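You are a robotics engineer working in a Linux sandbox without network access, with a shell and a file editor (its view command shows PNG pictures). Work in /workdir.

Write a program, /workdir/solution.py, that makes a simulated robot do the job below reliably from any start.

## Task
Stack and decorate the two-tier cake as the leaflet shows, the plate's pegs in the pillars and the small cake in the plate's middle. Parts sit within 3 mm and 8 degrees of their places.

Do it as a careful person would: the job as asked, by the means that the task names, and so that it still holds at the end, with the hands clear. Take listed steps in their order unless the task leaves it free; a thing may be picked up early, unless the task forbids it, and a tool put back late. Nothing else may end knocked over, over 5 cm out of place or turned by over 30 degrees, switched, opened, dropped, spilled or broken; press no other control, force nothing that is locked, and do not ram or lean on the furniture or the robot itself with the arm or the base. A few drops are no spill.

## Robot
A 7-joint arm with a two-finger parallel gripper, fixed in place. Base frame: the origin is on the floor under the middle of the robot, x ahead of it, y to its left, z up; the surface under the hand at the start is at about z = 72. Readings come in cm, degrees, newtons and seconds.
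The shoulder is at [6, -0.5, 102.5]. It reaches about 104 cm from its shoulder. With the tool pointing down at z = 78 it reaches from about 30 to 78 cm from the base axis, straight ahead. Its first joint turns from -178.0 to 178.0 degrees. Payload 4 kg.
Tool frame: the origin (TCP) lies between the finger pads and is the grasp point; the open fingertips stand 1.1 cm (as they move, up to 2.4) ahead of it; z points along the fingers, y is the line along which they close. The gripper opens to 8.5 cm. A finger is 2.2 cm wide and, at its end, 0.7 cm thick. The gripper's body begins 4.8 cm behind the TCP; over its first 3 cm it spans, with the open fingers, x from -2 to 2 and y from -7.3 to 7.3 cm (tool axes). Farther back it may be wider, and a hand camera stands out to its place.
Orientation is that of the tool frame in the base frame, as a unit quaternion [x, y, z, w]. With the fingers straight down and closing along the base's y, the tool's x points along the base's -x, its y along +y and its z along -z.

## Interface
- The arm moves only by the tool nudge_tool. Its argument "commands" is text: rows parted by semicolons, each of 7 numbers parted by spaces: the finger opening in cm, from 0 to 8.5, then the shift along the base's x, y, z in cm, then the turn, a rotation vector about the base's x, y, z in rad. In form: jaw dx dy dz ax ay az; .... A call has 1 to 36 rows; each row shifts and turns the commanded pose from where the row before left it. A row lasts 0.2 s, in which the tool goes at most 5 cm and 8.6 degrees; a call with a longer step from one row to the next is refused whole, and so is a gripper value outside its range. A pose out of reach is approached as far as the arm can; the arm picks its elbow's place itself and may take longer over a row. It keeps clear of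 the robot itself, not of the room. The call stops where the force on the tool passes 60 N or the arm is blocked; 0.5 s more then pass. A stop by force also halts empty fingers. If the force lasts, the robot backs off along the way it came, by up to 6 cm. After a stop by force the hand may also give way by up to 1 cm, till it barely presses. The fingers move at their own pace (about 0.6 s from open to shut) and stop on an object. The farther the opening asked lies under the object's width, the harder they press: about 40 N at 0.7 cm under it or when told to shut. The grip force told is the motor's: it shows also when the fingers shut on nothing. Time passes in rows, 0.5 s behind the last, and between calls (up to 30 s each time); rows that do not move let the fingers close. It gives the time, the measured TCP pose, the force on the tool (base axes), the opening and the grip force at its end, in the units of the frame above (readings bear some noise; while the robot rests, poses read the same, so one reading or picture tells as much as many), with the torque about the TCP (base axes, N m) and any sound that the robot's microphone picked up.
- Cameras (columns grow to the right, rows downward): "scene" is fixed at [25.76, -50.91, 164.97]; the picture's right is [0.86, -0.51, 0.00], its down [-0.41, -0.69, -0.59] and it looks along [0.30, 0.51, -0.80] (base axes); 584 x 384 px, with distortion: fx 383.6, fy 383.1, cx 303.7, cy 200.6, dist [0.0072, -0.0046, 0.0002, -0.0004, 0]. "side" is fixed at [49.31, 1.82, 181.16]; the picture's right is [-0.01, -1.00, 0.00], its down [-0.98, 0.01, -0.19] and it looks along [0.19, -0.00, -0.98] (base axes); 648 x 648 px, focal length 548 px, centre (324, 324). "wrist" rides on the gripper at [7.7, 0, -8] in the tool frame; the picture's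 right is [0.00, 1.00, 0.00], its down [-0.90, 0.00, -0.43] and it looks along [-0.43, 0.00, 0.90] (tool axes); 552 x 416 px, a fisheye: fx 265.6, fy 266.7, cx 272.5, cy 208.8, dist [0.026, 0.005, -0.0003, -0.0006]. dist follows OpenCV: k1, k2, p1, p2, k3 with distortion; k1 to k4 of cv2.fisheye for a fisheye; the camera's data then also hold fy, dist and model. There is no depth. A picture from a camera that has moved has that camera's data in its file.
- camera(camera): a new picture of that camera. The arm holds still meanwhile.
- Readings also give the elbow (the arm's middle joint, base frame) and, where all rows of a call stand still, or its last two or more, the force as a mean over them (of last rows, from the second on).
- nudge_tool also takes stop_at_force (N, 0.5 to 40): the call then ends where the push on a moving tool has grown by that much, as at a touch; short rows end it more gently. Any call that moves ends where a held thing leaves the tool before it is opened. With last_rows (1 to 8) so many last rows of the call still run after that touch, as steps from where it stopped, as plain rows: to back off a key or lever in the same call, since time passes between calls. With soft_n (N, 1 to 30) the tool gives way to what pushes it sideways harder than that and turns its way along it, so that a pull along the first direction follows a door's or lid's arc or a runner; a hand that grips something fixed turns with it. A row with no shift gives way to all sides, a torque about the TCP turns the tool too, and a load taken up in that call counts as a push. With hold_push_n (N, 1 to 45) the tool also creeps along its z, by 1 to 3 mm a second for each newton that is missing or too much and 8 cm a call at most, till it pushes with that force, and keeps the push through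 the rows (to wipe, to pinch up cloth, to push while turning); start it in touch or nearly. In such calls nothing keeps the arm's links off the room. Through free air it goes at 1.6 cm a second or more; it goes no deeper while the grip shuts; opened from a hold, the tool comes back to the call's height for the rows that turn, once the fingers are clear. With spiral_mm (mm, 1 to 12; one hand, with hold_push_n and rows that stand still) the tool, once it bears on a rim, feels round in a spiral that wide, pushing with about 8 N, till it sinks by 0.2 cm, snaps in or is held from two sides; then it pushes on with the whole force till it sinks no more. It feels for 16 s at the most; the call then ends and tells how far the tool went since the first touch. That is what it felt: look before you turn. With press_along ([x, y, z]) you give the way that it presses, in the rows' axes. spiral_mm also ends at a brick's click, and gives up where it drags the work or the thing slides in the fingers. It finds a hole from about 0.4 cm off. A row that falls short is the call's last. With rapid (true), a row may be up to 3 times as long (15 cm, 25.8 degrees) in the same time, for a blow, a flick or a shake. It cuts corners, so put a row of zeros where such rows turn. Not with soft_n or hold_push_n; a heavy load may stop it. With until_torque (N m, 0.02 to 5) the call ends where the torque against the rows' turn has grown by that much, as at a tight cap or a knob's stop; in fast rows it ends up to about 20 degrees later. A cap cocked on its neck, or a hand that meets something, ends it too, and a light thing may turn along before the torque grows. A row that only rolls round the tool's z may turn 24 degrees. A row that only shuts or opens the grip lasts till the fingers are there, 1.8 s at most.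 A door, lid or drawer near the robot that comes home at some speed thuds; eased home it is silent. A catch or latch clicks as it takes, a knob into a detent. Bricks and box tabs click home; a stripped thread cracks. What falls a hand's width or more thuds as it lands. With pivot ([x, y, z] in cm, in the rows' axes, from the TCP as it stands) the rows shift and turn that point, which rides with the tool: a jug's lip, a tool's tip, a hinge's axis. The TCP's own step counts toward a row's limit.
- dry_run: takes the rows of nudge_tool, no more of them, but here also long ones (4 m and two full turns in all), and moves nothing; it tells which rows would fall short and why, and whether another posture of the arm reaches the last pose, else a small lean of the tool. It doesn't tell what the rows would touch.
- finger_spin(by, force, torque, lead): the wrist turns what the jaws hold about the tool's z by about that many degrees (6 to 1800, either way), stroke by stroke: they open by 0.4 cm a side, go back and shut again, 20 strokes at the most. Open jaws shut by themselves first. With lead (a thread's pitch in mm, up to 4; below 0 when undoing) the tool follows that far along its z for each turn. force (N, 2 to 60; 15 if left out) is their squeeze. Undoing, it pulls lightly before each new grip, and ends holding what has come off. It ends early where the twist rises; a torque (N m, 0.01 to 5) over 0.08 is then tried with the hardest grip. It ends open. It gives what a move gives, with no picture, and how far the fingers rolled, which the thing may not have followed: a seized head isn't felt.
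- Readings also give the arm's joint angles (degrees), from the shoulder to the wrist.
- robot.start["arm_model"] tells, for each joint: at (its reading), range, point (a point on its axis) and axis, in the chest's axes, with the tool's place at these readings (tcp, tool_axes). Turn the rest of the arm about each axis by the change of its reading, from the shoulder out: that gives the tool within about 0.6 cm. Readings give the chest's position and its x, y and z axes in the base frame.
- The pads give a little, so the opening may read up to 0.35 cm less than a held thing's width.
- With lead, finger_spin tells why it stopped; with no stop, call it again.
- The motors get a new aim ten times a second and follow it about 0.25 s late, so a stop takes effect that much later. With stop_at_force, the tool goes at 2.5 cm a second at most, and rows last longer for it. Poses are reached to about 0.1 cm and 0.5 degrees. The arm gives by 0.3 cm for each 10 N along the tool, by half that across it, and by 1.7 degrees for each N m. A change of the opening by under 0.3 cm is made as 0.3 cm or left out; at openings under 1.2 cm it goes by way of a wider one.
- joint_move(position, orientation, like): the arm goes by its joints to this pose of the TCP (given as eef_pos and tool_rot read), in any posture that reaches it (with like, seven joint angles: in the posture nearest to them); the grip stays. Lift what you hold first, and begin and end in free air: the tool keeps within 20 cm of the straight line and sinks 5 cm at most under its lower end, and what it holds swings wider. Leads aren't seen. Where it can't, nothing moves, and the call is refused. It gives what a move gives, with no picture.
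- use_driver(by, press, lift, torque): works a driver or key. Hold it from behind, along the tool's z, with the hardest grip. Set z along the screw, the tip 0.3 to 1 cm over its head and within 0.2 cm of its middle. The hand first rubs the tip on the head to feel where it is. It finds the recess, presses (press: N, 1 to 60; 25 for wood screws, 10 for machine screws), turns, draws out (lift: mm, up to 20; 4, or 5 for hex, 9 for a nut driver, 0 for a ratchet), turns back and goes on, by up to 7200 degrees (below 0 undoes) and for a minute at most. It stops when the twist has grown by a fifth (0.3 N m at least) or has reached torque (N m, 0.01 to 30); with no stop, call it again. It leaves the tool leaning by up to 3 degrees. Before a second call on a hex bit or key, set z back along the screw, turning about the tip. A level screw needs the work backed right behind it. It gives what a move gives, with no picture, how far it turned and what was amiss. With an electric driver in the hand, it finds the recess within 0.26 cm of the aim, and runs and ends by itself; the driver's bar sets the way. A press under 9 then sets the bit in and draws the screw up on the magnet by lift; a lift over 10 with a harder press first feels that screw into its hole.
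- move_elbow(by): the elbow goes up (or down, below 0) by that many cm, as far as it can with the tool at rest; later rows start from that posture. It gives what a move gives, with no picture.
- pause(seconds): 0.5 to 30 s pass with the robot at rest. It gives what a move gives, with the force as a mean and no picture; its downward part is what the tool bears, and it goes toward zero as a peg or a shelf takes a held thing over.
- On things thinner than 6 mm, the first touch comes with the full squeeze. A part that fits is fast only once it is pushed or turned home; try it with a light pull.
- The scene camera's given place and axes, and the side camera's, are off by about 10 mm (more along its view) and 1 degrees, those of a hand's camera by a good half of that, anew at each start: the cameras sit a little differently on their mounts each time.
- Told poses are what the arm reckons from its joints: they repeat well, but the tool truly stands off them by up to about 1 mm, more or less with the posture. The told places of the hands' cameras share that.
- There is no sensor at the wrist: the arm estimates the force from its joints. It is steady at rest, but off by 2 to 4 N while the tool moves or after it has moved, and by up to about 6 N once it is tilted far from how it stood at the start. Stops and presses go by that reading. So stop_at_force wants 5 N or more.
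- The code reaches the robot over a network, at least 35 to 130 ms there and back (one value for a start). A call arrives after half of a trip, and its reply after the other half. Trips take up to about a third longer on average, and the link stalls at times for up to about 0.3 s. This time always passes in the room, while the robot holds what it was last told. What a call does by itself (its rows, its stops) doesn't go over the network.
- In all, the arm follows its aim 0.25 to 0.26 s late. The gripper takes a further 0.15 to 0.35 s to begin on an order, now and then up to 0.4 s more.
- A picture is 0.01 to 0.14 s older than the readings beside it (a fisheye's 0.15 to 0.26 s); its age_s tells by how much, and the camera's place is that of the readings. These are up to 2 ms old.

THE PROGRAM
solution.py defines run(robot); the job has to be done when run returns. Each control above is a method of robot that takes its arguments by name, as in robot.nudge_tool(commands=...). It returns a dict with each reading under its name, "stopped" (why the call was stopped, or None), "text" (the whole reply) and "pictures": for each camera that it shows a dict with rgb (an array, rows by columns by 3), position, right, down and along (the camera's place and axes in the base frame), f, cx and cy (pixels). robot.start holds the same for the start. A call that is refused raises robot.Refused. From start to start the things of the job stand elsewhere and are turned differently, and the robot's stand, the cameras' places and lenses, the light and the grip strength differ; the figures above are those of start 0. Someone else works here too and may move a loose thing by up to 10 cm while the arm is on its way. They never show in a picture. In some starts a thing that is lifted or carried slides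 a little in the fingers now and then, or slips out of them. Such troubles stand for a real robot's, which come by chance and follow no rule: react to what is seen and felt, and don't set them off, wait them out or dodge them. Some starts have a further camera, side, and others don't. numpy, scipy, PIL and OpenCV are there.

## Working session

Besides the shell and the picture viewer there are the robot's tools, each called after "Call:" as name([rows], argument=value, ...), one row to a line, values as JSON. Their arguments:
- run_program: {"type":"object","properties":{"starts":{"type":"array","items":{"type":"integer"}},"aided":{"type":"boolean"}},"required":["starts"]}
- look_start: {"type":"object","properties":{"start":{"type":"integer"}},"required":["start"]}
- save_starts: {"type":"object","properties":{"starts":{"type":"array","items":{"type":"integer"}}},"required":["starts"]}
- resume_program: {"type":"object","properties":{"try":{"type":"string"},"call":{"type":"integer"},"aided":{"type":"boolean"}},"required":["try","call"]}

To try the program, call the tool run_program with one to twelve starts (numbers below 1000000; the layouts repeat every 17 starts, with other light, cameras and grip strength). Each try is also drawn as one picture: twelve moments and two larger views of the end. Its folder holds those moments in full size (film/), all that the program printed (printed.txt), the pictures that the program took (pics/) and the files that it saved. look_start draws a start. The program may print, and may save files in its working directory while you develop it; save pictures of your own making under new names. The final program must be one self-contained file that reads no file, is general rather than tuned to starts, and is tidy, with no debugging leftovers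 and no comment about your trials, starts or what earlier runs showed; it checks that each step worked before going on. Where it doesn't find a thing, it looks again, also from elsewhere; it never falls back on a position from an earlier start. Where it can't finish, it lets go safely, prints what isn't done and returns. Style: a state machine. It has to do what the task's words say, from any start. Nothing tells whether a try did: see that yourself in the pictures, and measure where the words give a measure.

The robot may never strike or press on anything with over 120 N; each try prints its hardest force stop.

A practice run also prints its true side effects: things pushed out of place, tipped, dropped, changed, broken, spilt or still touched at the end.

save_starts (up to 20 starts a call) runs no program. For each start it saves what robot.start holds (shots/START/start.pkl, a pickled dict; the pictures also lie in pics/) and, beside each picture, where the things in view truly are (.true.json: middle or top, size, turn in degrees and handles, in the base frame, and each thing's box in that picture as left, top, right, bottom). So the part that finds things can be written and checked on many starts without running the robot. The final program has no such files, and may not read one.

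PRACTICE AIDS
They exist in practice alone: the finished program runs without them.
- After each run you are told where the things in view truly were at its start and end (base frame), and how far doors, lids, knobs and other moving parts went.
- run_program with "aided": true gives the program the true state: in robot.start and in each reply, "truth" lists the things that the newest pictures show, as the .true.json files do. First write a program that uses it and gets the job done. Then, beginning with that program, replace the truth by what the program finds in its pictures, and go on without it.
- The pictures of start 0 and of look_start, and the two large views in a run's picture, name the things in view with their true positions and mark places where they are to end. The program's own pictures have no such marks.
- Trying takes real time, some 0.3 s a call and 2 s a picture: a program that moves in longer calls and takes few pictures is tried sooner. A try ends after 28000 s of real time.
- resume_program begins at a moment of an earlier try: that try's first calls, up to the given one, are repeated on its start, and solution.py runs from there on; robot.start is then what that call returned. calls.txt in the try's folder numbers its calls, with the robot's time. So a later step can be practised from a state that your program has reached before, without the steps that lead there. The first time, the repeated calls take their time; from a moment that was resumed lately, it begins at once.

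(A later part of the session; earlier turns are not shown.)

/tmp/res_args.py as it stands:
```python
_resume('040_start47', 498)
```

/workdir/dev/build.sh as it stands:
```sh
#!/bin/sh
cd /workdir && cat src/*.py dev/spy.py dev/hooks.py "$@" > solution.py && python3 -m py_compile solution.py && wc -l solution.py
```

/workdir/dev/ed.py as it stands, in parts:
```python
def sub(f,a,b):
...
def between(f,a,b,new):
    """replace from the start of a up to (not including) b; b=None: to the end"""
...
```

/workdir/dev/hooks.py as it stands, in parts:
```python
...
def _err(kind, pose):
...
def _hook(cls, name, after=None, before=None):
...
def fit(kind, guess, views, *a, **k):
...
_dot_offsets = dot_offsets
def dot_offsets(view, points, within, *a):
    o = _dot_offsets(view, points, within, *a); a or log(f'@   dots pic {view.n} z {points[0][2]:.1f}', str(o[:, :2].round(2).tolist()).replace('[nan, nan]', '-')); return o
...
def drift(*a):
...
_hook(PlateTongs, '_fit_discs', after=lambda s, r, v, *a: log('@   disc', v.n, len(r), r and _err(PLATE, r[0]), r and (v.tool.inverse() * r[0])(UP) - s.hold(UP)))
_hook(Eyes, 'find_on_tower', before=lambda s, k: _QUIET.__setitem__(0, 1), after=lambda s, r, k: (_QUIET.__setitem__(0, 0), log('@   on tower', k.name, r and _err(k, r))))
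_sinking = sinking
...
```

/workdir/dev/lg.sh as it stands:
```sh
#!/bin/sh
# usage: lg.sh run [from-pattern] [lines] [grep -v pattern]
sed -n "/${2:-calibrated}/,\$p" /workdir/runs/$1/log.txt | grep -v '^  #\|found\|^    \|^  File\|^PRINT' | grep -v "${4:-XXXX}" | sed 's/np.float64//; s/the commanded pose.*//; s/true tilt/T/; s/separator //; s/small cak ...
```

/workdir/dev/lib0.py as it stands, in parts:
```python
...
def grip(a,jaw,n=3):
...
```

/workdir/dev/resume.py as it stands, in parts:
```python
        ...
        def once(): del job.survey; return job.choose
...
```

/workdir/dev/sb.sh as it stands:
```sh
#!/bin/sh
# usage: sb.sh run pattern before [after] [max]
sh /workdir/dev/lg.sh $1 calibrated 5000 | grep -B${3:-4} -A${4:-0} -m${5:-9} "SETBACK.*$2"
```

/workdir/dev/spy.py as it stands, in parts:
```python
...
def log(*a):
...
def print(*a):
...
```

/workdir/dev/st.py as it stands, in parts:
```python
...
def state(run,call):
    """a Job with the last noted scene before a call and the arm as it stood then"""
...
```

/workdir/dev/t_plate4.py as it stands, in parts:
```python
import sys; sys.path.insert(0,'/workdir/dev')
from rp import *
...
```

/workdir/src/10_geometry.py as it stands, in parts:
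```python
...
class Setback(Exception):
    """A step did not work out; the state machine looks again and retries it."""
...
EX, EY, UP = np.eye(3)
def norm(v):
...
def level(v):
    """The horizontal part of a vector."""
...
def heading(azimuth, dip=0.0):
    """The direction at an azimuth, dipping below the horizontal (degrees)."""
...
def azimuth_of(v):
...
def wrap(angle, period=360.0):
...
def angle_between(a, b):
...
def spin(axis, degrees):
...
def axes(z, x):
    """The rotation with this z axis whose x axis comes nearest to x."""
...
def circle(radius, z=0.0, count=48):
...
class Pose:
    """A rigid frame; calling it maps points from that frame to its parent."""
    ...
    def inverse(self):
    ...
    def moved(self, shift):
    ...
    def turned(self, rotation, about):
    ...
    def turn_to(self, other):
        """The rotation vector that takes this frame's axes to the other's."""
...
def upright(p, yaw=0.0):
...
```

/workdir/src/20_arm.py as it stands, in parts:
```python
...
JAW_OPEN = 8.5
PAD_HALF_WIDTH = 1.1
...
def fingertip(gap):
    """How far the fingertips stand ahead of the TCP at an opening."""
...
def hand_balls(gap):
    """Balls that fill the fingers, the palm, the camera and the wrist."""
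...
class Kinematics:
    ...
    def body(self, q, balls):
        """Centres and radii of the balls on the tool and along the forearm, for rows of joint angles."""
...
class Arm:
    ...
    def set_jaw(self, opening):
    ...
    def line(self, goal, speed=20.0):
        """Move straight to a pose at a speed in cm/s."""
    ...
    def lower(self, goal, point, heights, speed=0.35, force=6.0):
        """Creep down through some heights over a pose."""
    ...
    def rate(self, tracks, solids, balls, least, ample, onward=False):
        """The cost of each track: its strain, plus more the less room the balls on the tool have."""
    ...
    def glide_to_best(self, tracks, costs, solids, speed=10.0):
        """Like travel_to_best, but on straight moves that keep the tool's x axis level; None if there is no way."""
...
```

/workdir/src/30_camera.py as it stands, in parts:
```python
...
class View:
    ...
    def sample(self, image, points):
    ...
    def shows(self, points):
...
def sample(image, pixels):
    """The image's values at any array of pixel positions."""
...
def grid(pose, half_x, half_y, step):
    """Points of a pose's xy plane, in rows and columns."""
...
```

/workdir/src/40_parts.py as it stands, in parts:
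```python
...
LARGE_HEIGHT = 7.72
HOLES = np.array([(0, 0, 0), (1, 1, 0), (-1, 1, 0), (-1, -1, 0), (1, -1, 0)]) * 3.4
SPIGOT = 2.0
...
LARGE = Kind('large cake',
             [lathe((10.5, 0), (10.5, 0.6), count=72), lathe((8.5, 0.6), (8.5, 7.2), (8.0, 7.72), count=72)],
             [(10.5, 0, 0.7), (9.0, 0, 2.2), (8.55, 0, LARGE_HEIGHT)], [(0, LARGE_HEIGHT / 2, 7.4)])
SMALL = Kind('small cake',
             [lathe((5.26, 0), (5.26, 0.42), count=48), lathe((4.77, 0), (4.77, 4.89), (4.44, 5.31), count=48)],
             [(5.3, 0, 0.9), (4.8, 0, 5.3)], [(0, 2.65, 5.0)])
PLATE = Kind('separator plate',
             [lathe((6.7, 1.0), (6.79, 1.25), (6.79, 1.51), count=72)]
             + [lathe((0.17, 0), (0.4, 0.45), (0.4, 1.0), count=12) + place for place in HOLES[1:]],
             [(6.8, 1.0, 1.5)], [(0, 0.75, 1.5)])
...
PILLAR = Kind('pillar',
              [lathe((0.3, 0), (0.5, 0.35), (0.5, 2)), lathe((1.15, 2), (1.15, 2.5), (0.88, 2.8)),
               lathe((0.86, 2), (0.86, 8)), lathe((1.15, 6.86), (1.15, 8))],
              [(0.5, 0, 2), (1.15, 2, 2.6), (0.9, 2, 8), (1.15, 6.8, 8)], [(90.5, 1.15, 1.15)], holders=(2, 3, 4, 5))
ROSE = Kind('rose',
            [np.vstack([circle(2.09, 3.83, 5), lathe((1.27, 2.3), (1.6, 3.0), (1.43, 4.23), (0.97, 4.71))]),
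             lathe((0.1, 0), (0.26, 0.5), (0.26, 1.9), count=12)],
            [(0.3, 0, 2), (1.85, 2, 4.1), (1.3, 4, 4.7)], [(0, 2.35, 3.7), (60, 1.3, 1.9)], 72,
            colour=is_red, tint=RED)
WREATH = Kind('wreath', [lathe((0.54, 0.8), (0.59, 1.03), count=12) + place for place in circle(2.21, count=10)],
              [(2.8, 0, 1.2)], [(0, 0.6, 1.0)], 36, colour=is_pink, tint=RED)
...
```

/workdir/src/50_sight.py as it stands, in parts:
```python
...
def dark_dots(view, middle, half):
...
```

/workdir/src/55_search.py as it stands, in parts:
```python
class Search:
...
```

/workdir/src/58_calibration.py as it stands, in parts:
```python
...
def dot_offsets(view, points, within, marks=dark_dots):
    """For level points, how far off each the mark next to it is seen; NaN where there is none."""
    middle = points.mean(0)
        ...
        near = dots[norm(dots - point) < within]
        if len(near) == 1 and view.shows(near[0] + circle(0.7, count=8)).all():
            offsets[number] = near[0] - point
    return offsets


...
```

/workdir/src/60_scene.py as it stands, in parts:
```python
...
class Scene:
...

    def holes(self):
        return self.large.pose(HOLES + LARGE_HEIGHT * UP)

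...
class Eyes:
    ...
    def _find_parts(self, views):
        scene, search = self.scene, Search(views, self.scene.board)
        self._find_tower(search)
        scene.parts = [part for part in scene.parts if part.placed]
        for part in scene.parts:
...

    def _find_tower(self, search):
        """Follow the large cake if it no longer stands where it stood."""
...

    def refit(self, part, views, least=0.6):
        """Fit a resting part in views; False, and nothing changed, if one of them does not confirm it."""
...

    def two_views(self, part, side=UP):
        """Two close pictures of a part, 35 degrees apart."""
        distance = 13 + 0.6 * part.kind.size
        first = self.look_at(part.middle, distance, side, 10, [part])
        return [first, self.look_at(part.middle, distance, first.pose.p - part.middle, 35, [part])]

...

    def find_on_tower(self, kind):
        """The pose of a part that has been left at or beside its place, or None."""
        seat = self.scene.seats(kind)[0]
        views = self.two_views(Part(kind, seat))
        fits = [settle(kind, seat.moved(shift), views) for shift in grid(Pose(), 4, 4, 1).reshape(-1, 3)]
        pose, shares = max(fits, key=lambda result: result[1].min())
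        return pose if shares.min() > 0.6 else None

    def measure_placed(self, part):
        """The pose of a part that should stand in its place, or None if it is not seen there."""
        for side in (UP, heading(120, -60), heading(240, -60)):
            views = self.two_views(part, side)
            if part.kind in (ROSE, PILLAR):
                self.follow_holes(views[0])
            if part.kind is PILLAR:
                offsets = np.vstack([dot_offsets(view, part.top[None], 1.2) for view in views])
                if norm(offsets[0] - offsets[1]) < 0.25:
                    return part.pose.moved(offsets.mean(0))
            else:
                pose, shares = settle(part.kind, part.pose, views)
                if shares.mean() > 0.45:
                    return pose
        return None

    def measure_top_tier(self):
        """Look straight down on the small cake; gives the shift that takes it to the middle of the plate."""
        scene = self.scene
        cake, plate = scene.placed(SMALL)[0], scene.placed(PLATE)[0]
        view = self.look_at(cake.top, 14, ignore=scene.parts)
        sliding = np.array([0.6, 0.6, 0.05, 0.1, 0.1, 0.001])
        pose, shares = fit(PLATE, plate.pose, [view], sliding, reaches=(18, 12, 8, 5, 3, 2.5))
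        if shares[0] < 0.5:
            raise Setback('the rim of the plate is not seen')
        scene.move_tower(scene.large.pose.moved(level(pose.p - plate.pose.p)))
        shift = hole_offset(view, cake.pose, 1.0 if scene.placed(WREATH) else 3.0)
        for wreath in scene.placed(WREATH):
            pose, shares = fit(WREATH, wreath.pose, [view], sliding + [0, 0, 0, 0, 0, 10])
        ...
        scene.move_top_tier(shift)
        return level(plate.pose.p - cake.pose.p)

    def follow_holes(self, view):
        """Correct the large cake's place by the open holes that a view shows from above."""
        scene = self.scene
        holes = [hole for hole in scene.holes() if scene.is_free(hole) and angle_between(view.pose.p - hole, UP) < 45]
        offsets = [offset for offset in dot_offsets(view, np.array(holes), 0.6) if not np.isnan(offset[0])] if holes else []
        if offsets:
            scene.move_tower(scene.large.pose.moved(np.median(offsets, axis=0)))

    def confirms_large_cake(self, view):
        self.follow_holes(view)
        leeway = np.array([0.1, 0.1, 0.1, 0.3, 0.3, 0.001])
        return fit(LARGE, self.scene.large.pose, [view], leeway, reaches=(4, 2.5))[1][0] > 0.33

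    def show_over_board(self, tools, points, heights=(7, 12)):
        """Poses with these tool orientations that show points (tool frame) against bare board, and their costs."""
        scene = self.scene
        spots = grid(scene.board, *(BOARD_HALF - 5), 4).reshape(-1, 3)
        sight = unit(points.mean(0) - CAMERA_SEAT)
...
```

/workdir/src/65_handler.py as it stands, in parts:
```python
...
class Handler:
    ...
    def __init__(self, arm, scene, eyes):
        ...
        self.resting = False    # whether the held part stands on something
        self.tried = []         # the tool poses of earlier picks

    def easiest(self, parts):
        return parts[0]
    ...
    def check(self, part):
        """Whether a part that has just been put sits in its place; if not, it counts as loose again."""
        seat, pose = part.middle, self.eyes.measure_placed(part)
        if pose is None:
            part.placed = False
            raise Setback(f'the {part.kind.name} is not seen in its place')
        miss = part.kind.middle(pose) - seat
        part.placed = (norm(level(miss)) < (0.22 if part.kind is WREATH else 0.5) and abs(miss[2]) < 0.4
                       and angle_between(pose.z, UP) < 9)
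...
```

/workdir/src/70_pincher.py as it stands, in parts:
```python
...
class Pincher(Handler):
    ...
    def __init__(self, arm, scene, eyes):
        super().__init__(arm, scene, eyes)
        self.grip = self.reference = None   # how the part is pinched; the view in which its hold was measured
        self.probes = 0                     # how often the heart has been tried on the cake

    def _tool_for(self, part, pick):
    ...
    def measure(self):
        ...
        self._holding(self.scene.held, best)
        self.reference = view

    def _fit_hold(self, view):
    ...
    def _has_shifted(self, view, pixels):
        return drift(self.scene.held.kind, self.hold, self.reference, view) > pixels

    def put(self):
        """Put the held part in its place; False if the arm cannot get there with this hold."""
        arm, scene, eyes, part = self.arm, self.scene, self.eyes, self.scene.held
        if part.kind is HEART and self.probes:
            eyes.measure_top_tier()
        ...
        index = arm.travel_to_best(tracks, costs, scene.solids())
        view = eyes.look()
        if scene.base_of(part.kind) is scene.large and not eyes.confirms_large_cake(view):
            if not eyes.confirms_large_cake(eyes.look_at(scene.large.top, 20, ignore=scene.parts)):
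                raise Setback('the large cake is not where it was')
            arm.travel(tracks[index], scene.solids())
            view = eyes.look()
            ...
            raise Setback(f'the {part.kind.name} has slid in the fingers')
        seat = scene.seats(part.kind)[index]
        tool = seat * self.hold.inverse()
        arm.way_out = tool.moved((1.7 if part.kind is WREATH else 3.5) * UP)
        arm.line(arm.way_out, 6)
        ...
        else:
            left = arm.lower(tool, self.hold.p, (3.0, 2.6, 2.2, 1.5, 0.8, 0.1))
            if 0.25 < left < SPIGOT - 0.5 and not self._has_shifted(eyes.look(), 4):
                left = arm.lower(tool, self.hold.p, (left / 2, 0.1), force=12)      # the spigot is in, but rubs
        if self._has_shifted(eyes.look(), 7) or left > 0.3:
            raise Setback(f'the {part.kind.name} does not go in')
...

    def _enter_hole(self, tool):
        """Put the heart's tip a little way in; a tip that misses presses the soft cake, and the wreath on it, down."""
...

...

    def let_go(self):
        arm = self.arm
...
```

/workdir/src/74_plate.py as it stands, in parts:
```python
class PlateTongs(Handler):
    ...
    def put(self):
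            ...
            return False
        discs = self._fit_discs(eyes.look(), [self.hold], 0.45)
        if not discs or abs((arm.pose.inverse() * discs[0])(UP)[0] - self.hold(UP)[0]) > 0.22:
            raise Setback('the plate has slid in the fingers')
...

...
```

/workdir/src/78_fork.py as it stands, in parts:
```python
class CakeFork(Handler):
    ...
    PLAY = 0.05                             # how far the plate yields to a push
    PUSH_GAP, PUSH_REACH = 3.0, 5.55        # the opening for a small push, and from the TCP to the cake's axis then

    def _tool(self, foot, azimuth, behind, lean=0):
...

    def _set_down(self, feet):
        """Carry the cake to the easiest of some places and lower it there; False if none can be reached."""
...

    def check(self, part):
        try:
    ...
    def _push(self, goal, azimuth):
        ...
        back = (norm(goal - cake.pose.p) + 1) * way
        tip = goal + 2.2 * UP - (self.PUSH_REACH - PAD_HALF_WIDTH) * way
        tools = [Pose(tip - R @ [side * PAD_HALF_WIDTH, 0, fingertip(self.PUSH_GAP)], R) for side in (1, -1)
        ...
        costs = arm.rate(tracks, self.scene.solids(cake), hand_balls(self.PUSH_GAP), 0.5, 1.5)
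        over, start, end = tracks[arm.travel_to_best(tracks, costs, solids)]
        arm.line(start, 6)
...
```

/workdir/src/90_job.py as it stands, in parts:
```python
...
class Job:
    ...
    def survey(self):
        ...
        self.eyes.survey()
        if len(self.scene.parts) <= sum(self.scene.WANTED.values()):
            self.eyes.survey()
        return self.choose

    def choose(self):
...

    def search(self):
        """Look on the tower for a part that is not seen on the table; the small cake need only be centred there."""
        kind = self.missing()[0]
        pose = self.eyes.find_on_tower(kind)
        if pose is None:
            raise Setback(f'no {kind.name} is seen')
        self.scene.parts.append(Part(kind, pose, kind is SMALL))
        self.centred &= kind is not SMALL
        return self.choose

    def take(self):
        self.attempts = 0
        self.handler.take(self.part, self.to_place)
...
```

```bash
cd /workdir && cat > /tmp/e1.py <<'E'
import sys; sys.path.insert(0,'/workdir/dev')
from ed import *
f='src/58_calibration.py'
sub(f,'''    """For level points, how far off each the mark next to it is seen; NaN where there is none."""''',
'''    """For level points, how far off each the mark next to it is seen; NaN where none shows in full."""''')
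sub(f,'''        if len(near) == 1 and view.shows(near[0] + circle(0.7, count=8)).all():
            offsets[number] = near[0] - point
''','''        if len(near) == 1:
            rim = near[0] + circle(0.75, count=16)
            shade = view.sample(view.rgb[..., 0], rim)
            if view.shows(rim).all() and shade.min() > 0.62 * np.median(shade):
                offsets[number] = near[0] - point
''')
sub(f,'''def dot_offsets(''','''def ring_turn(views, top):
    """By how many degrees the ring of holes, in the large cake or in its pillars, is turned from a pose of its top."""
    spokes = np.vstack([top.inverse()(dark_dots(view, top.p + rise * UP, 7))
                        for view in views for rise in (0, PILLAR.height - SPIGOT)])
    turns = [wrap(azimuth_of(spoke) - 45, 90) for spoke in spokes if abs(norm(level(spoke)) - norm(HOLES[1])) < 0.4]
    return np.median(turns) if len(turns) > 2 else 0.0


def dot_offsets(''')
f='src/60_scene.py'
sub(f,'''    def holes(self):''','''    def lacks(self, kind):
        """Whether a part of this kind has not been found."""
        return len(self.loose(kind) + self.placed(kind)) < self.WANTED[kind]

    def holes(self):''')
sub(f,'''        scene, search = self.scene, Search(views, self.scene.board)
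        self._find_tower(search)
''','''        scene, search = self.scene, Search(views, self.scene.board)
        self._follow_tower(views)
''')
between(f,'''    def _find_tower(self, search):''','''    def refit(self''','''    def _follow_tower(self, views):
        """Follow the large cake if it no longer stands where it stood."""
        scene, old = self.scene, self.scene.large.pose
        near = nearest_views(views, scene.large.middle, 4) or views
        pose, shares = fit(scene.tower(), old, near, np.array([0.5, 0.5, 0.1, 0.1, 0.1, 0.1]))
        if shares.mean() < 0.4:
            pose = Search(views, scene.board).find(LARGE) or old
        if norm(level(pose.p - old.p)) > 0.3:
            pose = old.moved(level(pose.p - old.p))
            scene.move_tower(pose * upright((0, 0, 0), ring_turn(near, pose.moved(LARGE_HEIGHT * UP))))

    def find_tower(self):
        self._follow_tower(self.two_views(self.scene.large, far=28))

''')
sub(f,'''    def two_views(self, part, side=UP):
        """Two close pictures of a part, 35 degrees apart."""
        distance = 13 + 0.6 * part.kind.size
''','''    def two_views(self, part, side=UP, far=None):
        """Two pictures of a part, 35 degrees apart, from close by or from a given distance."""
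        distance = far or 13 + 0.6 * part.kind.size
''')
between(f,'''    def find_on_tower(self, kind):''','''    def measure_top_tier(self''','''    def find_on_tower(self, kind):
        """A part that has been left at or beside its place, or None."""
        scene = self.scene
        seat = scene.seats(kind)[0]
        if kind is PILLAR:
            views = self.two_views(Part(kind, scene.large.pose.moved(LARGE_HEIGHT * UP)), far=22)
            poses = [self._standing_pillar(upright(hole - SPIGOT * UP), views)
                     for hole in scene.holes()[1:] if scene.is_free(hole)]
            return next((Part(kind, pose, True) for pose in poses if pose), None)
        views = self.two_views(Part(kind, seat))
        fits = [settle(kind, seat.moved(shift), views) for shift in grid(Pose(), 4, 4, 1).reshape(-1, 3)]
        pose, shares = max(fits, key=lambda result: result[1].min())
        return Part(kind, pose, kind is SMALL) if shares.min() > 0.6 else None

    @staticmethod
    def _standing_pillar(pose, views):
        """The pose of a pillar near this one, by the hole in its top; None unless both views agree on it."""
        first, second = (dot_offsets(view, pose([PILLAR.height * UP]), 1.2)[0] for view in views)
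        return pose.moved((first + second) / 2) if norm(first - second) < 0.25 else None

    def measure_placed(self, part):
        """The pose of a part that should stand in its place, or None if it is not seen there."""
        for side in (UP, heading(120, -60), heading(240, -60)):
            views = self.two_views(part, side)
            if part.kind in (ROSE, PILLAR):
                self.follow_holes(views[0])
            if part.kind is PILLAR:
                pose = self._standing_pillar(part.pose, views)
            else:
                pose, shares = settle(part.kind, part.pose, views)
                pose = pose if shares.mean() > 0.45 else None
            if pose:
                return pose
        return None

''')
sub(f,'''        """Look straight down on the small cake; gives the shift that takes it to the middle of the plate."""''',
'''        """Look straight down on the small cake; gives the shift that centres it, and its wreath, on the plate."""''')
sub(f,'''        return level(plate.pose.p - cake.pose.p)''','''        return level(plate.pose.p - np.mean([part.pose.p for part in [cake] + scene.placed(WREATH)], axis=0))''')
between(f,'''    def follow_holes(self, view):''','''    def show_over_board(''','''    def follow_holes(self, view):
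        """Correct the large cake's place by the open holes that a view shows from above, if they agree."""
        scene = self.scene
        holes = [hole for hole in scene.holes() if scene.is_free(hole) and angle_between(view.pose.p - hole, UP) < 45]
        offsets = dot_offsets(view, np.array(holes), 0.8) if holes else np.zeros((0, 3))
        offsets = offsets[~np.isnan(offsets[:, 0])]
        if len(offsets) == 1 and norm(offsets[0]) < 0.25 or len(offsets) > 1 and offsets.std(0).max() < 0.15:
            scene.move_tower(scene.large.pose.moved(np.median(offsets, axis=0)))

    def confirms_tower(self, view, least=0.33):
        """Whether a view shows the tower where it is thought to stand."""
        if not self.scene.placed(PLATE):
            self.follow_holes(view)
        leeway = np.array([0.1, 0.1, 0.1, 0.3, 0.3, 0.001])
        return fit(self.scene.tower(), self.scene.large.pose, [view], leeway, reaches=(4, 2.5))[1][0] > least

''')
f='src/65_handler.py'
sub(f,'''        seat, pose = part.middle, self.eyes.measure_placed(part)
''','''        pose = self.eyes.measure_placed(part)
''')
sub(f,'''        miss = part.kind.middle(pose) - seat
''','''        miss = part.kind.middle(pose) - part.middle
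''')
sub(f,'''        self.tried = []         # the tool poses of earlier picks
''','''        self.tried = []         # the tool poses of earlier picks
        self.doubts = 0         # how often the tower did not show past the held part
''')
sub(f,'''    def check(self, part):''','''    def _tower_has_moved(self, view):
        """Whether the tower does not show past a wide part; as that may also hide it, this is believed only once."""
        missed = not self.eyes.confirms_tower(view, 0.2)
        self.doubts += missed
        return missed and self.doubts == 1

    def check(self, part):''')
f='src/70_pincher.py'
sub(f,'''        self.grip = self.reference = None   # how the part is pinched; the view in which its hold was measured
        self.probes = 0                     # how often the heart has been tried on the cake
''','''        self.grip = None        # how the part is pinched
        self.references = []    # views that show it in its measured hold
        self.probes = 0         # how often the heart has been tried on the cake
''')
sub(f,'''        self.reference = view
''','''        self.references = [view]
''')
sub(f,'''        return drift(self.scene.held.kind, self.hold, self.reference, view) > pixels''',
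'''        return all(drift(self.scene.held.kind, self.hold, before, view) > pixels for before in self.references)''')
sub(f,'''        if scene.base_of(part.kind) is scene.large and not eyes.confirms_large_cake(view):
            if not eyes.confirms_large_cake(eyes.look_at(scene.large.top, 20, ignore=scene.parts)):
                raise Setback('the large cake is not where it was')
''','''        if not eyes.confirms_tower(view):
            if not eyes.confirms_tower(eyes.look_at(scene.large.top, 26, ignore=scene.parts)):
                eyes.find_tower()
                raise Setback('the large cake is not where it was')
''')
sub(f,'''        seat = scene.seats(part.kind)[index]
        tool = seat * self.hold.inverse()
        arm.way_out = tool.moved((1.7''','''        self.references.append(view)
        seat = scene.seats(part.kind)[index]
        tool = seat * self.hold.inverse()
        arm.way_out = tool.moved((1.7''')
sub(f,'''            left = arm.lower(tool, self.hold.p, (3.0, 2.6, 2.2, 1.5, 0.8, 0.1))
            if 0.25 < left < SPIGOT - 0.5 and not self._has_shifted(eyes.look(), 4):
                left = arm.lower(tool, self.hold.p, (left / 2, 0.1), force=12)      # the spigot is in, but rubs
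''','''            left = self._insert(tool)
''')
sub(f,'''    def _enter_hole(self, tool):''','''    def _insert(self, tool):
        """Lower a spigot into its hole, going on where it only rubs; gives how far short it ends."""
        arm = self.arm
        left = arm.lower(tool, self.hold.p, (3.0, 2.6, 2.2, 1.5, 0.8, 0.1))
        for _ in range(2):
            inside = left < SPIGOT - 0.5
            if left < 0.25 or not inside and arm.force[2] > 2 or self._has_shifted(self.eyes.look(), 4):
                break
            left = arm.lower(tool, self.hold.p, (left / 2, 0.1), force=12 if inside else 6)
        return left

    def _enter_hole(self, tool):''')
f='src/74_plate.py'
sub(f,'''        discs = self._fit_discs(eyes.look(), [self.hold], 0.45)
''','''        view = eyes.look()
        if self._tower_has_moved(view):
            return False
        discs = self._fit_discs(view, [self.hold], 0.45)
''')
f='src/78_fork.py'
between(f,'''    def _set_down(self, feet):''','''    def let_go(self):''','''    def _carry(self, feet):
        """Carry the cake over the easiest of some places; gives that place, or None if none can be reached."""
        arm, scene, part = self.arm, self.scene, self.scene.held
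        tools = [Pose(foot - R @ self.hold.p, R) for foot in feet
                 for R in (axes(-UP, heading(azimuth)) for azimuth in range(0, 360, 15))]
        tracks = [[tool.moved(3 * UP), tool, tool.moved(-6 * tool.x)] for tool in tools]
        costs = arm.rate(tracks, scene.solids(part), hand_balls(JAW_OPEN), 0.5, 1.5)
        index = arm.glide_to_best(tracks, costs + [norm(arm.pose.turn_to(tool)) for tool in tools], scene.solids())
        return None if index is None else tools[index](self.hold.p)

    def _set_down(self, foot):
        arm, R = self.arm, self.arm.aim.R
        self.measure()
        arm.line(Pose(foot - R @ self.hold.p - 0.1 * UP, R), 1.5)
        self.scene.held.pose, self.resting, arm.way_out = Pose(foot), True, None

    def put(self):
        foot = self._carry([self.scene.seats(SMALL)[0].p])
        if foot is None or self._tower_has_moved(self.eyes.look()):
            return False
        self._set_down(foot)
        self.scene.held.placed = True
        return True

    def park(self):
        foot = self._carry(self.scene.free_spots(4))
        if foot is None:
            raise Setback('the small cake cannot be set down')
        self._set_down(foot)

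''')
sub(f,'''    PUSH_GAP, PUSH_REACH = 3.0, 5.55        # the opening for a small push, and from the TCP to the cake's axis then
''','''    PUSH_GAP, PUSH_REACH = 3.0, 4.45        # the opening for a small push; from the fingers to the cake's axis then
    # The fingers' dip in such a push, and where they touch: how high on the cake and how far behind their tips.
    PUSHES = ((85, 2.2, 0), (70, 2.2, 0), (100, 4.9, 1.2), (112, 4.9, 1.0))
''')
between(f,'''        tip = goal + 2.2 * UP''','''        over, start, end = ''','''        ways = list(itertools.product((PAD_HALF_WIDTH, -PAD_HALF_WIDTH), self.PUSHES))
        tools = [Pose(goal + height * UP - self.PUSH_REACH * way, axes(heading(azimuth, dip), edge * way))
                 * Pose((-edge, 0, behind - fingertip(self.PUSH_GAP))) for edge, (dip, height, behind) in ways]
        tracks = [[tool.moved(5 * UP - 2 * way - back), tool.moved(-back), tool] for tool in tools]
        arm.set_jaw(self.PUSH_GAP)
        costs = arm.rate(tracks, self.scene.solids(cake), hand_balls(self.PUSH_GAP), 0.5, 1.5)
        costs += [push[2] for _, push in ways]
''')
f='src/90_job.py'
sub(f,'''        if len(self.scene.parts) <= sum(self.scene.WANTED.values()):
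            self.eyes.survey()
        return self.choose
''','''        if any(map(self.scene.lacks, self.ORDER)):
            self.eyes.survey()
        return self.search if any(map(self.scene.lacks, self.missing()[:1])) else self.choose
''')
between(f,'''    def search(self):''','''    def take(self):''','''    def search(self):
        """Look on the tower for a part that is not seen on the table."""
        kind = self.missing()[0]
        part = self.eyes.find_on_tower(kind)
        if part:
            self.scene.parts.append(part)
            self.centred &= kind is not SMALL
        elif not self.scene.loose(kind):
            raise Setback(f'no {kind.name} is seen')
        return self.choose

''')
sub('dev/hooks.py',"log('@   on tower', k.name, r and _err(k, r))","log('@   on tower', k.name, r and _err(k, r.pose))")
E
python3 /tmp/e1.py && sh dev/build.sh && cat dev/ed.py
```

```text
2469 solution.py
def sub(f,a,b):
    f='/workdir/'+f; s=open(f).read(); assert s.count(a)==1,(f,a,s.count(a)); open(f,'w').write(s.replace(a,b))
def between(f,a,b,new):
    """replace from the start of a up to (not including) b; b=None: to the end"""
    f='/workdir/'+f; s=open(f).read(); assert s.count(a)==1,(f,a,s.count(a)); i=s.index(a); j=len(s) if b is None else s.index(b,i+1); open(f,'w').write(s[:i]+new+s[j:])
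```

```bash
cd /workdir && sh dev/sb.sh 042_start53 "pillar does not go in" 20 0 1 | head -12 | cut -c1-170; echo; sh dev/sb.sh 042_start58 "met something beside the heart" 4 0 3 | cut -c1-170;  sh dev/sb.sh 042_start58 "misses" 12 8 3 | cut -c1-170; sh dev/sb.sh 042_start53 "misses" 8 8 3 | cut -c1-170; sh dev/sb.sh 042_start51 "met something" 5 12 3 | cut -c1-170
```

```text
plan pillar [48.84 14.35 74.27] True (4.8, 0, 2.56, (5.21))
== take pillar [48.84 14.35 74.27] call 167 pic 29
fit pillar pics [29, 30] shares [0.99 0.77] moved [0.02 -0.04 -0.02] turn 0.5 at [48.86 14.31 74.25] tilt 91 err [0.06 0.01 0.15] T 91 yaw 121.0
fit pillar pics [29, 30] shares [0.94 0.92] moved [0.01 -0.05 -0.03] turn 0.3 at [51.09 18.24 74.24] tilt 91 err [0.09 0.04 0.14] T 91 yaw -61.0
fit pillar pics [29, 30] shares [0.96 0.85] moved [0.02 -0.03 -0.04] turn 0.6 at [55.25 14.43 74.24] tilt 91 err [0.05 0.03 0.14] T 91 yaw -158.0
plan pillar [48.84 14.3 74.15] True (4.8, 12, 3.26, (5.25))
fit pillar pics [29, 30, 31] shares [0.98 0.77 0.85] moved [0.02 0.02 0.13] turn 0.1 at [48.86 14.32 74.28] tilt 91 err [0.06 0.02 0.18] T 91 yaw 121.0
creep left 0.29 (-1,-3,-3) (-5,0,0) (19,-9,20) [2. 1.2 3.7] None
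pinch True 1.61 17.7 [50.18 14.14 76.43] [1.8 1.8 2.4] True
hold pillar [-0.52 -0.01 2.6] z [0.98 0. -0.21] x [0.07 -0.94 0.33] at [48.83 14.31 74.15] tilt 90 err [0.03 0.01 0.05] T 91 yaw 121.0 my yaw 121.4
== measure pillar [48.83 14.31 74.15] call 192 pic 32
fit pillar pics [32] shares [1.] moved [-0. 0. 0.] turn 0.0 at [47.68 19.76 80.14] tilt 91 err [0.08 0.06 0.14] T 91 yaw 121.0

fit heart pics [103, 104] shares [0.98 0.95] moved [-0.01 -0.04 -0.02] turn 2.3 at [66.7 -14.27 73.69] tilt 96 err [-0. 0.03 -0.01] T 96 yaw 37.0
plan heart [66.68 -14.28 73.75] True (6.25, 5, 5.0, (4.02))
fit heart pics [103, 104, 105] shares [0.98 0.94 0.74] moved [0.02 0.01 -0.06] turn 2.1 at [66.7 -14.28 73.69] tilt 96 err [-0. 0.02 -0.01] T 96 yaw 37.0
creep left 1.13 (-4,-4,-11) (19,-2,68) (31,-11,108) [-1.6 -3.1 0.7] stopped in row 3: the force on
SETBACK the fingers met something beside the heart
--
fit heart pics [112, 113] shares [0.97 0.97] moved [-0. -0.02 0.04] turn 3.4 at [66.7 -14.27 73.73] tilt 94 err [0. 0.03 0.03] T 96 yaw 37.0
plan heart [66.7 -14.29 73.75] True (6.25, -18, 5.0, (5.26))
fit heart pics [112, 113, 114] shares [0.97 0.97 0.98] moved [0. 0.04 -0.03] turn 6.5 at [66.7 -14.25 73.72] tilt 95 err [0. 0.05 0.02] T 96 yaw 37.0
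creep left 1.15 (-5,6,0) (-7,9,75) [0. -2.3 0.3] stopped in row 3: the force on
SETBACK the fingers met something beside the heart
--
fit heart pics [121, 122] shares [0.95 0.97] moved [-0.02 0. 0.02] turn 6.2 at [66.68 -14.26 73.75] tilt 94 err [-0.02 0.04 0.05] T 96 yaw 37.0
plan heart [66.69 -14.28 73.75] True (6.25, 5, 5.0, (6.9))
fit heart pics [121, 122, 123] shares [0.96 0.85 0.71] moved [0. 0. -0.04] turn 1.0 at [66.69 -14.28 73.71] tilt 96 err [-0.01 0.02 0.01] T 96 yaw 37.0
creep left 0.96 (10,5,-1) (9,-15,62) (31,-13,90) [-2.5 -3. -1.2] stopped in row 3: the force on
SETBACK the fingers met something beside the heart
fit heart pics [140, 141, 142] shares [0.97 0.96 0.99] moved [-0.01 0.02 -0.05] turn 2.8 at [64.37 -25.66 73.7] tilt 96 err [-0.03 0.04 0.] T 96 yaw 91.0
creep left 0.08 (-4,-2,5) (-1,5,-2) (3,6,-4) [0.2 -1.4 0.] None
pinch True 4.16 24.1 [66.95 -25.66 75.35] [0.1 -1.7 -0.2] True
hold heart [-2.57 -0.02 1.61] z [0.99 -0. 0.1] x [-0. -1. 0.] at [64.38 -25.67 73.75] tilt 96 err [-0.02 0.03 0.05] T 96 yaw 91.0 my yaw 90.7
== measure heart [64.38 -25.67 73.75] call 905 pic 143
fit heart pics [143] shares [1.] moved [-0. -0. -0.] turn 0.0 at [64.65 -26.41 79.9] tilt 96 err [-0.05 0.09 -0.1] T 95 yaw 91.0
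hold heart [-2.7 0.02 1.74] z [1. -0.01 0.1] x [-0.01 -1. -0.01] at [64.65 -26.41 79.9] tilt 96 err [-0.05 0.09 -0.1] T 95 yaw 91.0 my yaw 91.3
== put heart [64.38 -25.67 73.75] call 909 pic 144
drift 0.0
creep left 0.03 (3,5,6) (-1,0,-5) (0,-1,-3) [0.5 -1.8 0.] None
creep left 0.05 (-2,-1,-2) (-2,-1,4) [0.4 -2.7 0.6] None
sinking 0.25 [('sugar', [60.0, 1.5, 93.1]), ('heart', [60.0, 1.5, 95.6])]
SETBACK the heart misses its hole
== recover heart [64.38 -25.67 73.75] call 926 pic 147
== measure heart [64.38 -25.67 73.75] call 928 pic 147
fit heart pics [147] shares [0.97] moved [0. 0. -0.] turn 0.0 at [60.65 16.24 84.76] tilt 77 err [-0.05 0.24 -0.34] T 75 yaw 31.0
hold heart [-2.92 0.02 1.91] z [0.99 -0.01 0.12] x [-0. -1. -0.03] at [60.65 16.24 84.76] tilt 77 err [-0.05 0.24 -0.34] T 75 yaw 31.0 my yaw 30.6
== put heart [64.38 -25.67 73.75] call 935 pic 148
fit plate pics [148] shares [1.] moved [-0.01 -0.01 0.02] turn 0.0 at [60.01 1.47 86.45] tilt 0 err [0.11 0.07 0.05] T 0 yaw -90.0
fit wreath pics [148] shares [0.99] moved [-0. 0.01 -0.06] turn 0.1 at [60.08 1.58 93.03] tilt 0 err [0.08 0.08 -0.07] T 0 yaw 101.0
top tier miss [-0.01 -0.03] at [60.02 1.5 89.84] tilt 0 err [0.02 0.1 0.04] T 0 yaw -2.0 [array([0.06, 0.08])]
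== measure heart [51.38 -12.42 73.75] call 887 pic 133
fit heart pics [133] shares [1.] moved [0. 0. -0.] turn 0.0 at [51.43 -23.87 79.98] tilt 95 err [0.03 0.03 0.08] T 96 yaw 56.0
hold heart [-2.1 -0.01 2.2] z [1. -0. -0.09] x [-0.01 -1. -0.01] at [51.43 -23.87 79.98] tilt 95 err [0.03 0.03 0.08] T 96 yaw 56.0 my yaw 56.2
== put heart [51.38 -12.42 73.75] call 891 pic 134
drift 0.0
creep left 0.04 (2,3,-7) (9,-6,-1) (3,3,-2) [2.3 1.1 3.9] None
creep left 0.06 (0,6,2) (-1,-5,3) [1.1 2. 5.8] None
sinking 0.45 [('sugar', [45.4, 1.4, 92.5]), ('heart', [45.3, 1.3, 95.6])]
SETBACK the heart misses its hole
== recover heart [51.38 -12.42 73.75] call 908 pic 137
== measure heart [51.38 -12.42 73.75] call 910 pic 137
fit heart pics [137] shares [0.98] moved [-0. -0. 0.] turn 0.0 at [58.72 4.1 85.03] tilt 3 err [0.02 -0. -0.07] T 3 yaw 1.0
hold heart [-2.09 0.15 2.4] z [0.99 -0.05 -0.12] x [-0.05 -1. -0.01] at [58.72 4.1 85.03] tilt 3 err [0.02 -0. -0.07] T 3 yaw 1.0 my yaw 1.5
== put heart [51.38 -12.42 73.75] call 916 pic 138
fit plate pics [138] shares [1.] moved [0.12 -0.02 0.09] turn 0.0 at [45.53 1.61 86.61] tilt 0 err [0.13 0.01 0.21] T 0 yaw 91.0
fit wreath pics [138] shares [0.97] moved [-0.13 -0.04 -0.03] turn 0.3 at [45.39 1.45 93.15] tilt 0 err [-0.01 0.05 0.05] T 0 yaw 124.0
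top tier miss [0.08 0.05] at [45.45 1.56 89.93] tilt 0 err [0.05 0.06 0.13] T 0 yaw -167.0 [array([-0.06, -0.1])]
== take small [58.36 -39.87 75.6] call 530 pic 74
fit small pics [74, 75] shares [0.89 0.93] moved [0.02 0.29 -0.] turn 6.0 at [58.39 -39.58 75.59] tilt 11 err [-0.01 0.02 -0.01] T 11 yaw -119.0
NOT flat at [58.39 -39.58 75.59] tilt 11 err [-0.01 0.02 -0.01] T 11 yaw -119.0
fit small pics [74, 75, 76] shares [0.88 0.93 0.88] moved [0.01 0. -0.01] turn 0.1 at [58.4 -39.58 75.59] tilt 11 err [0. 0.02 -0.01] T 11 yaw -119.0
NOT flat at [58.4 -39.58 75.59] tilt 11 err [0. 0.02 -0.01] T 11 yaw -119.0
SETBACK the hand met something beside the small
== recover small [58.4 -39.58 75.59] call 549 pic 77
== survey small [58.4 -39.58 75.59] call 550 pic 77
fit large cake pics [80, 77, 81] shares [0.91 0.47 0.26] moved [-0.02 -0.02 0.02] turn 0.1 at [72.46 -3.69 76.86] tilt 0 err [-0.04 0.01 0.06] T 0 yaw -4.0
== choose at 575
== take small [58.39 -39.59 75.61] call 576 pic 83
fit small pics [83, 84] shares [0.87 0.55] moved [0.02 0.04 -0.04] turn 2.0 at [58.41 -39.55 75.57] tilt 11 err [0.01 0.05 -0.03] T 11 yaw -119.0
NOT flat at [58.41 -39.55 75.57] tilt 11 err [0.01 0.05 -0.03] T 11 yaw -119.0
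fit small pics [83, 84, 85] shares [0.86 0.54 0.7] moved [0. -0.02 -0.01] turn 0.5 at [58.41 -39.57 75.56] tilt 11 err [0.01 0.03 -0.04] T 11 yaw -119.0
NOT flat at [58.41 -39.57 75.56] tilt 11 err [0.01 0.03 -0.04] T 11 yaw -119.0
see ahead 1.34 gap 8.55/0.6 [-1.6 1. -1.3] at [69.94 -24.16 75.65] tilt 0 err [0.24 -0.16 0.05] T 0 yaw -112.0
hold small [1.33 -0.04 0.9] z [-0. 0.01 -1.] x [0.6 0.8 0.] at [69.94 -24.16 75.65] tilt 0 err [0.24 -0.16 0.05] T 0 yaw -112.0 my yaw -0.0
see ahead 1.27 gap 8.55/0.2 [-3.6 0. -2.5] at [70.22 -23.64 75.65] tilt 0 err [0.22 -0.14 0.05] T 0 yaw -112.0
```

```bash
cd /workdir && grep -B7 -m1 "SETBACK the hand met" runs/042_start51/log.txt | cut -c1-170; grep -B9 -m1 "SETBACK the fingers met something beside the heart" runs/042_start58/log.txt | cut -c1-170
cat > /tmp/t3.py <<'E'
import sys,re; sys.path.insert(0,'/workdir/dev')
from st import *
def near(run,call):
    job=state(run,call); s=job.scene; arm=job.arm
    print(run,'tool',arm.pose.p,'z',arm.pose.z,'x',arm.pose.x,'gap',arm.gap,'F',arm.force)
    c,r=arm.kinematics.body(arm.q[None],hand_balls(arm.gap)); c=c[0]
    items=[('room%d'%i,x) for i,x in enumerate(s.room())]+[(p.kind.name,x) for p in s.parts+s.holders for x in p.kind.solids(p.pose)]
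    res=sorted(((x(c)-r).min(),n,(x(c)-r).argmin()) for n,x in items)[:6]
    for d,n,i in res: print('  %.2f'%d,n,'ball',arm.pose.inverse()(c[i]),r[i],'at',c[i])
np.set_printoptions(precision=2,suppress=True)
for a in sys.argv[1:]: near(a.split(':')[0],int(a.split(':')[1]))
E
python3 /tmp/t3.py 042_start51:549 042_start58:$(grep -A1 -m1 "SETBACK the fingers met something beside the heart" runs/042_start58/log.txt | grep -o "call [0-9]*" | cut -c6-) 2>&1 | tail -20
```

```text
  #543 joint t=799.6 p=[57.55, -43.03, 83.49] gap=8.53/0.1 F=[-5.1, 1.3, -0.1] 
  #544 nudge t=800.4 p=[57.53, -43.0, 83.38] gap=8.53/0.0 F=[-4.3, 0.7, 0.2] 
  #546 camera 76
@   fit small cake pics [74, 75, 76] shares [0.88 0.93 0.88] moved [ 0.01  0.   -0.01] turn 0.1 at [ 58.4  -39.58  75.59] tilt 11 err [ 0.    0.02 -0.01] true tilt 11 yaw
@     NOT flat at [ 58.4  -39.58  75.59] tilt 11 err [ 0.    0.02 -0.01] true tilt 11 yaw -119.0
  #547 nudge t=802.9 p=[57.33, -43.8, 79.99] gap=8.53/0.1 F=[-1.7, 3.1, -0.2] 
  #548 nudge t=805.1 p=[57.29, -44.27, 77.85] gap=8.53/0.1 F=[-2.5, 1.2, 1.9] stopped in row 8: the force on the tool changed by as much as was asked; the commanded pose 
@ SETBACK the hand met something beside the small cake
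  #692 joint t=998.2 p=[68.93, -17.27, 82.43] gap=5.0/0.1 F=[0.2, -0.5, -1.5] 
  #693 nudge t=999.0 p=[68.92, -17.34, 82.36] gap=5.0/0.0 F=[1.0, -1.5, -1.3] 
  #695 camera 105
@   fit heart pics [103, 104, 105] shares [0.98 0.94 0.74] moved [ 0.02  0.01 -0.06] turn 2.1 at [ 66.7  -14.28  73.69] tilt 96 err [-0.    0.02 -0.01] true tilt 96 yaw 3
  #696 nudge t=1001.4 p=[68.58, -16.82, 78.96] gap=5.0/0.1 F=[-1.4, -2.5, -1.0] 
  #697 nudge t=1003.2 p=[68.26, -16.47, 76.6] gap=5.0/0.3 F=[0.1, -1.8, 0.9] 
  #698 nudge t=1004.2 p=[68.38, -16.33, 76.6] gap=5.05/0.3 F=[-1.5, -2.4, 7.4] 
  #699 nudge t=1005.6 p=[68.44, -16.36, 76.61] gap=5.0/0.0 F=[-1.6, -3.1, 0.7] stopped in row 3: the force on the tool changed by as much as was asked; the commanded pose
@   creep left 1.13 (-4,-4,-11) (19,-2,68) (31,-11,108) [-1.6 -3.1  0.7] stopped in row 3: the force on
@ SETBACK the fingers met something beside the heart
042_start51 tool [ 57.29 -44.27  77.85] z [-0.04 -0.21 -0.98] x [ 0.24  0.95 -0.22] gap 8.53 F [-2.5  1.2  1.9]
  0.18 room6 ball [-3.42  0.   -9.64] 1.0 at [ 56.9  -45.46  88.  ]
  0.43 small cake ball [0.74 4.62 0.8 ] 0.38 at [ 61.92 -44.84  76.95]
  0.64 room5 ball [-1.1   4.99  1.18] 0.0 at [ 61.83 -46.76  76.99]
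  2.84 room7 ball [-1.1   4.99  1.18] 0.0 at [ 61.83 -46.76  76.99]
  3.21 small cake ball [ 1.08 -4.29  1.16] 0.0 at [ 53.33 -42.47  76.44]
  4.44 room1 ball [ 1.08 -5.04  1.16] 0.0 at [ 52.6  -42.29  76.44]
Traceback (most recent call last):
  File "/tmp/t3.py", line 11, in <module>
    for a in sys.argv[1:]: near(a.split(':')[0],int(a.split(':')[1]))
                                                ~~~^^^^^^^^^^^^^^^^^
ValueError: invalid literal for int() with base 10: ''
```

```bash
cd /workdir && python3 /tmp/t3.py 042_start58:700 2>&1 | tail -8; grep -n "camera" runs/042_start58/log.txt | sed -n '106,108p'; python3 dev/tr.py 042_start58 "[104,105]" 2 1.0
```

```text
042_start58 tool [ 68.44 -16.36  76.61] z [-0.1   0.16 -0.98] x [ 0.59 -0.78 -0.19] gap 5.0 F [-1.6 -3.1  0.7]
  0.19 holder ball [ 0.03 -2.81  1.76] 0.38 at [ 70.52 -14.41  74.91]
  0.58 heart ball [1.13 2.57 2.13] 0.0 at [ 66.84 -18.46  74.28]
  1.27 room8 ball [1.13 3.32 2.13] 0.0 at [ 66.24 -18.91  74.27]
  2.27 room1 ball [1.13 3.32 2.13] 0.0 at [ 66.24 -18.91  74.27]
  2.43 heart ball [-1.07  2.56  2.13] 0.0 at [ 65.54 -16.74  74.69]
  3.13 heart ball [-1.07  2.56  2.13] 0.0 at [ 65.54 -16.74  74.69]
821:  #695 camera 105
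837:  #706 camera 106
840:  #710 camera 107
```

View /workdir/v/m.png

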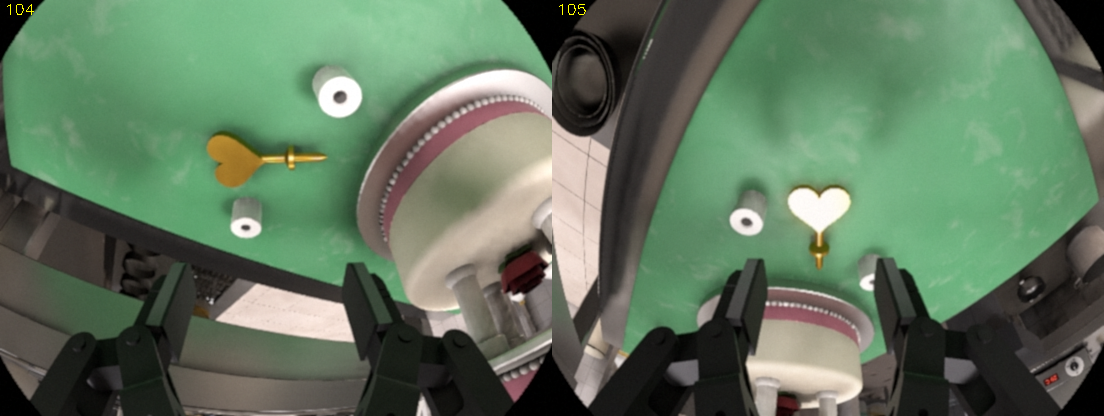

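```bash
cd /workdir && cat > /tmp/e2.py <<'E'
import sys; sys.path.insert(0,'/workdir/dev')
from ed import *
f='src/70_pincher.py'
sub(f,'''        """Put the held part in its place; False if the arm cannot get there with this hold."""
        arm, scene, eyes, part = self.arm, self.scene, self.eyes, self.scene.held
''','''        """Put the held part in its place; False if this hold does not allow that."""
        arm, scene, eyes, part = self.arm, self.scene, self.eyes, self.scene.held
        if part.kind is PILLAR and self.hold(self.grip.height * UP)[2] > fingertip(arm.gap) - 0.3:
            return False        # it is barely between the pads
''')
E
python3 /tmp/e2.py; cat dev/resume.py; grep "choose at\|== take" runs/042_start52/log.txt | cut -c1-60 | head -16
cat > dev/fault1.py <<'E'

# ---- faults: lose a seated pillar once; then misplace the tower in the model once
_F = {'n': 0, 'm': 0}
_mp = Eyes.measure_placed
def _measure_placed(self, part):
    _F['n'] += 1
    if _F['n'] == 1:
        log('@ FAULT pillar lost'); return None
    return _mp(self, part)
Eyes.measure_placed = _measure_placed
_put = Pincher.put
def _put2(self):
    _F['m'] += 1
    if _F['m'] == 2:
        log('@ FAULT tower misplaced'); L = self.scene.large.pose
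        self.scene.move_tower(L.turned(spin(UP, 12), L.p).moved(np.array([2.0, -1.5, 0])))
    return _put(self)
Pincher.put = _put2
_hook(Eyes, 'find_tower', after=lambda s, r: log('@   tower', _err(LARGE, s.scene.large.pose), 'my yaw', azimuth_of(s.scene.large.pose.x)))
_pput = PlateTongs.put
def _pput2(self):
    _F['p'] = _F.get('p', 0) + 1
    if _F['p'] > 1: return _pput(self)
    log('@ FAULT plate released beside its place')
    arm, scene, part = self.arm, self.scene, self.scene.held
    index = arm.glide_to_best(*self._seat_costs(part, self.hold), scene.solids())
    tool = scene.seats(PLATE)[index].moved(np.array([1.3, 1.5, 0.15])) * self.hold.inverse()
    arm.line(tool.moved(3 * UP), 3); arm.line(tool, 1.5)
    self.resting = True; self.let_go()
    raise Setback('fault')
PlateTongs.put = _pput2
_choose = Job.choose
def _choose2(self):
    return self.finish if self.scene.placed(PLATE) else _choose(self)
Job.choose = _choose2
E
```

```text
# ---- development: go on from a saved state
def _resume(run, call):
    notes = _pickle.load(open(f'/workdir/runs/{run}/notes.pkl', 'rb'))
    first = _pickle.load(open(f'/workdir/runs/{run}/trace.pkl', 'rb'))[0][2]
    _, _, board, parts, corr, gain, centred = [n for n in notes if n[0] == 'state' and n[1] == call][0]
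    kinds = {k.name: k for k in (LARGE, *Job.ORDER)}; init = Job.__init__; _BASE[0] = call
    def start(job, robot):
        robot.start = {**first, **robot.pause(seconds=0.5), 'arm_model': first['arm_model']}
        now, robot.start = robot.start, first; robot.trace[0] = ('start', {}, first)
        init(job, robot); job.arm._read(now); job.arm.aim = job.arm.pose; job.arm.jaw = min(now['finger_gap'], 8.5)
        sc = job.scene; sc.set_board(Pose(*board)); globals()['steel_edge'] = lambda v, m, o, n: [(19.7,43.9),(21,41.5),(22.4,43.1),(19.9,44),(19.7,43.8),(19.7,40.2),(21.2,42.8),(19.7,43.1),(20.3,43.3),(19.7,44.4),(20.4,41.6),(19.7,43.4),(19.7,40.2),(20.4,41.5),(19.7,41),(19.7,44.3),(21.6,41.2)][int(run.split('start')[1]) % 17][int(n > 30)]; sc.furnish(None); sc.unseen = []
        sc.parts = [Part(kinds[k], Pose(p, R), placed) for k, p, R, placed in parts]; sc.large = sc.parts[0]
        cam = job.eyes.camera; cam.correction = Pose(*corr); cam.gain = gain; cam.doubt = 0.25; job.centred = centred
        robot.notes.append(('cal', *corr)); log('@ calibrated before')
        def once(): del job.survey; return job.choose
        job.survey = once
    Job.__init__ = start
@ == choose at 58
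@ == take rose [ 45.21 -21.1   75.42] call 62 pic 13
@ == choose at 112
@ == take pillar [59.08 10.02 74.28] call 116 pic 21
@ == choose at 168
@ == take pillar [56.85 26.96 74.25] call 172 pic 29
@ == choose at 232
@ == take pillar [60.44 19.33 74.15] call 236 pic 37
@ == choose at 291
@ == take pillar [ 54.35 -21.06  74.15] call 295 pic 45
@ == choose at 349
@ == take separator plate [43.37 15.35 73.8 ] call 353 pic 5
@ == choose at 426
@ == take small cake [ 39.9  -37.89  75.77] call 430 pic 61
@ == choose at 563
@ == choose at 581
```

```bash
cd /workdir && echo "_resume('042_start52', 232)" > /tmp/res_args.py && sh dev/build.sh dev/resume.py /tmp/res_args.py dev/fault1.py
```

```text
2526 solution.py
```

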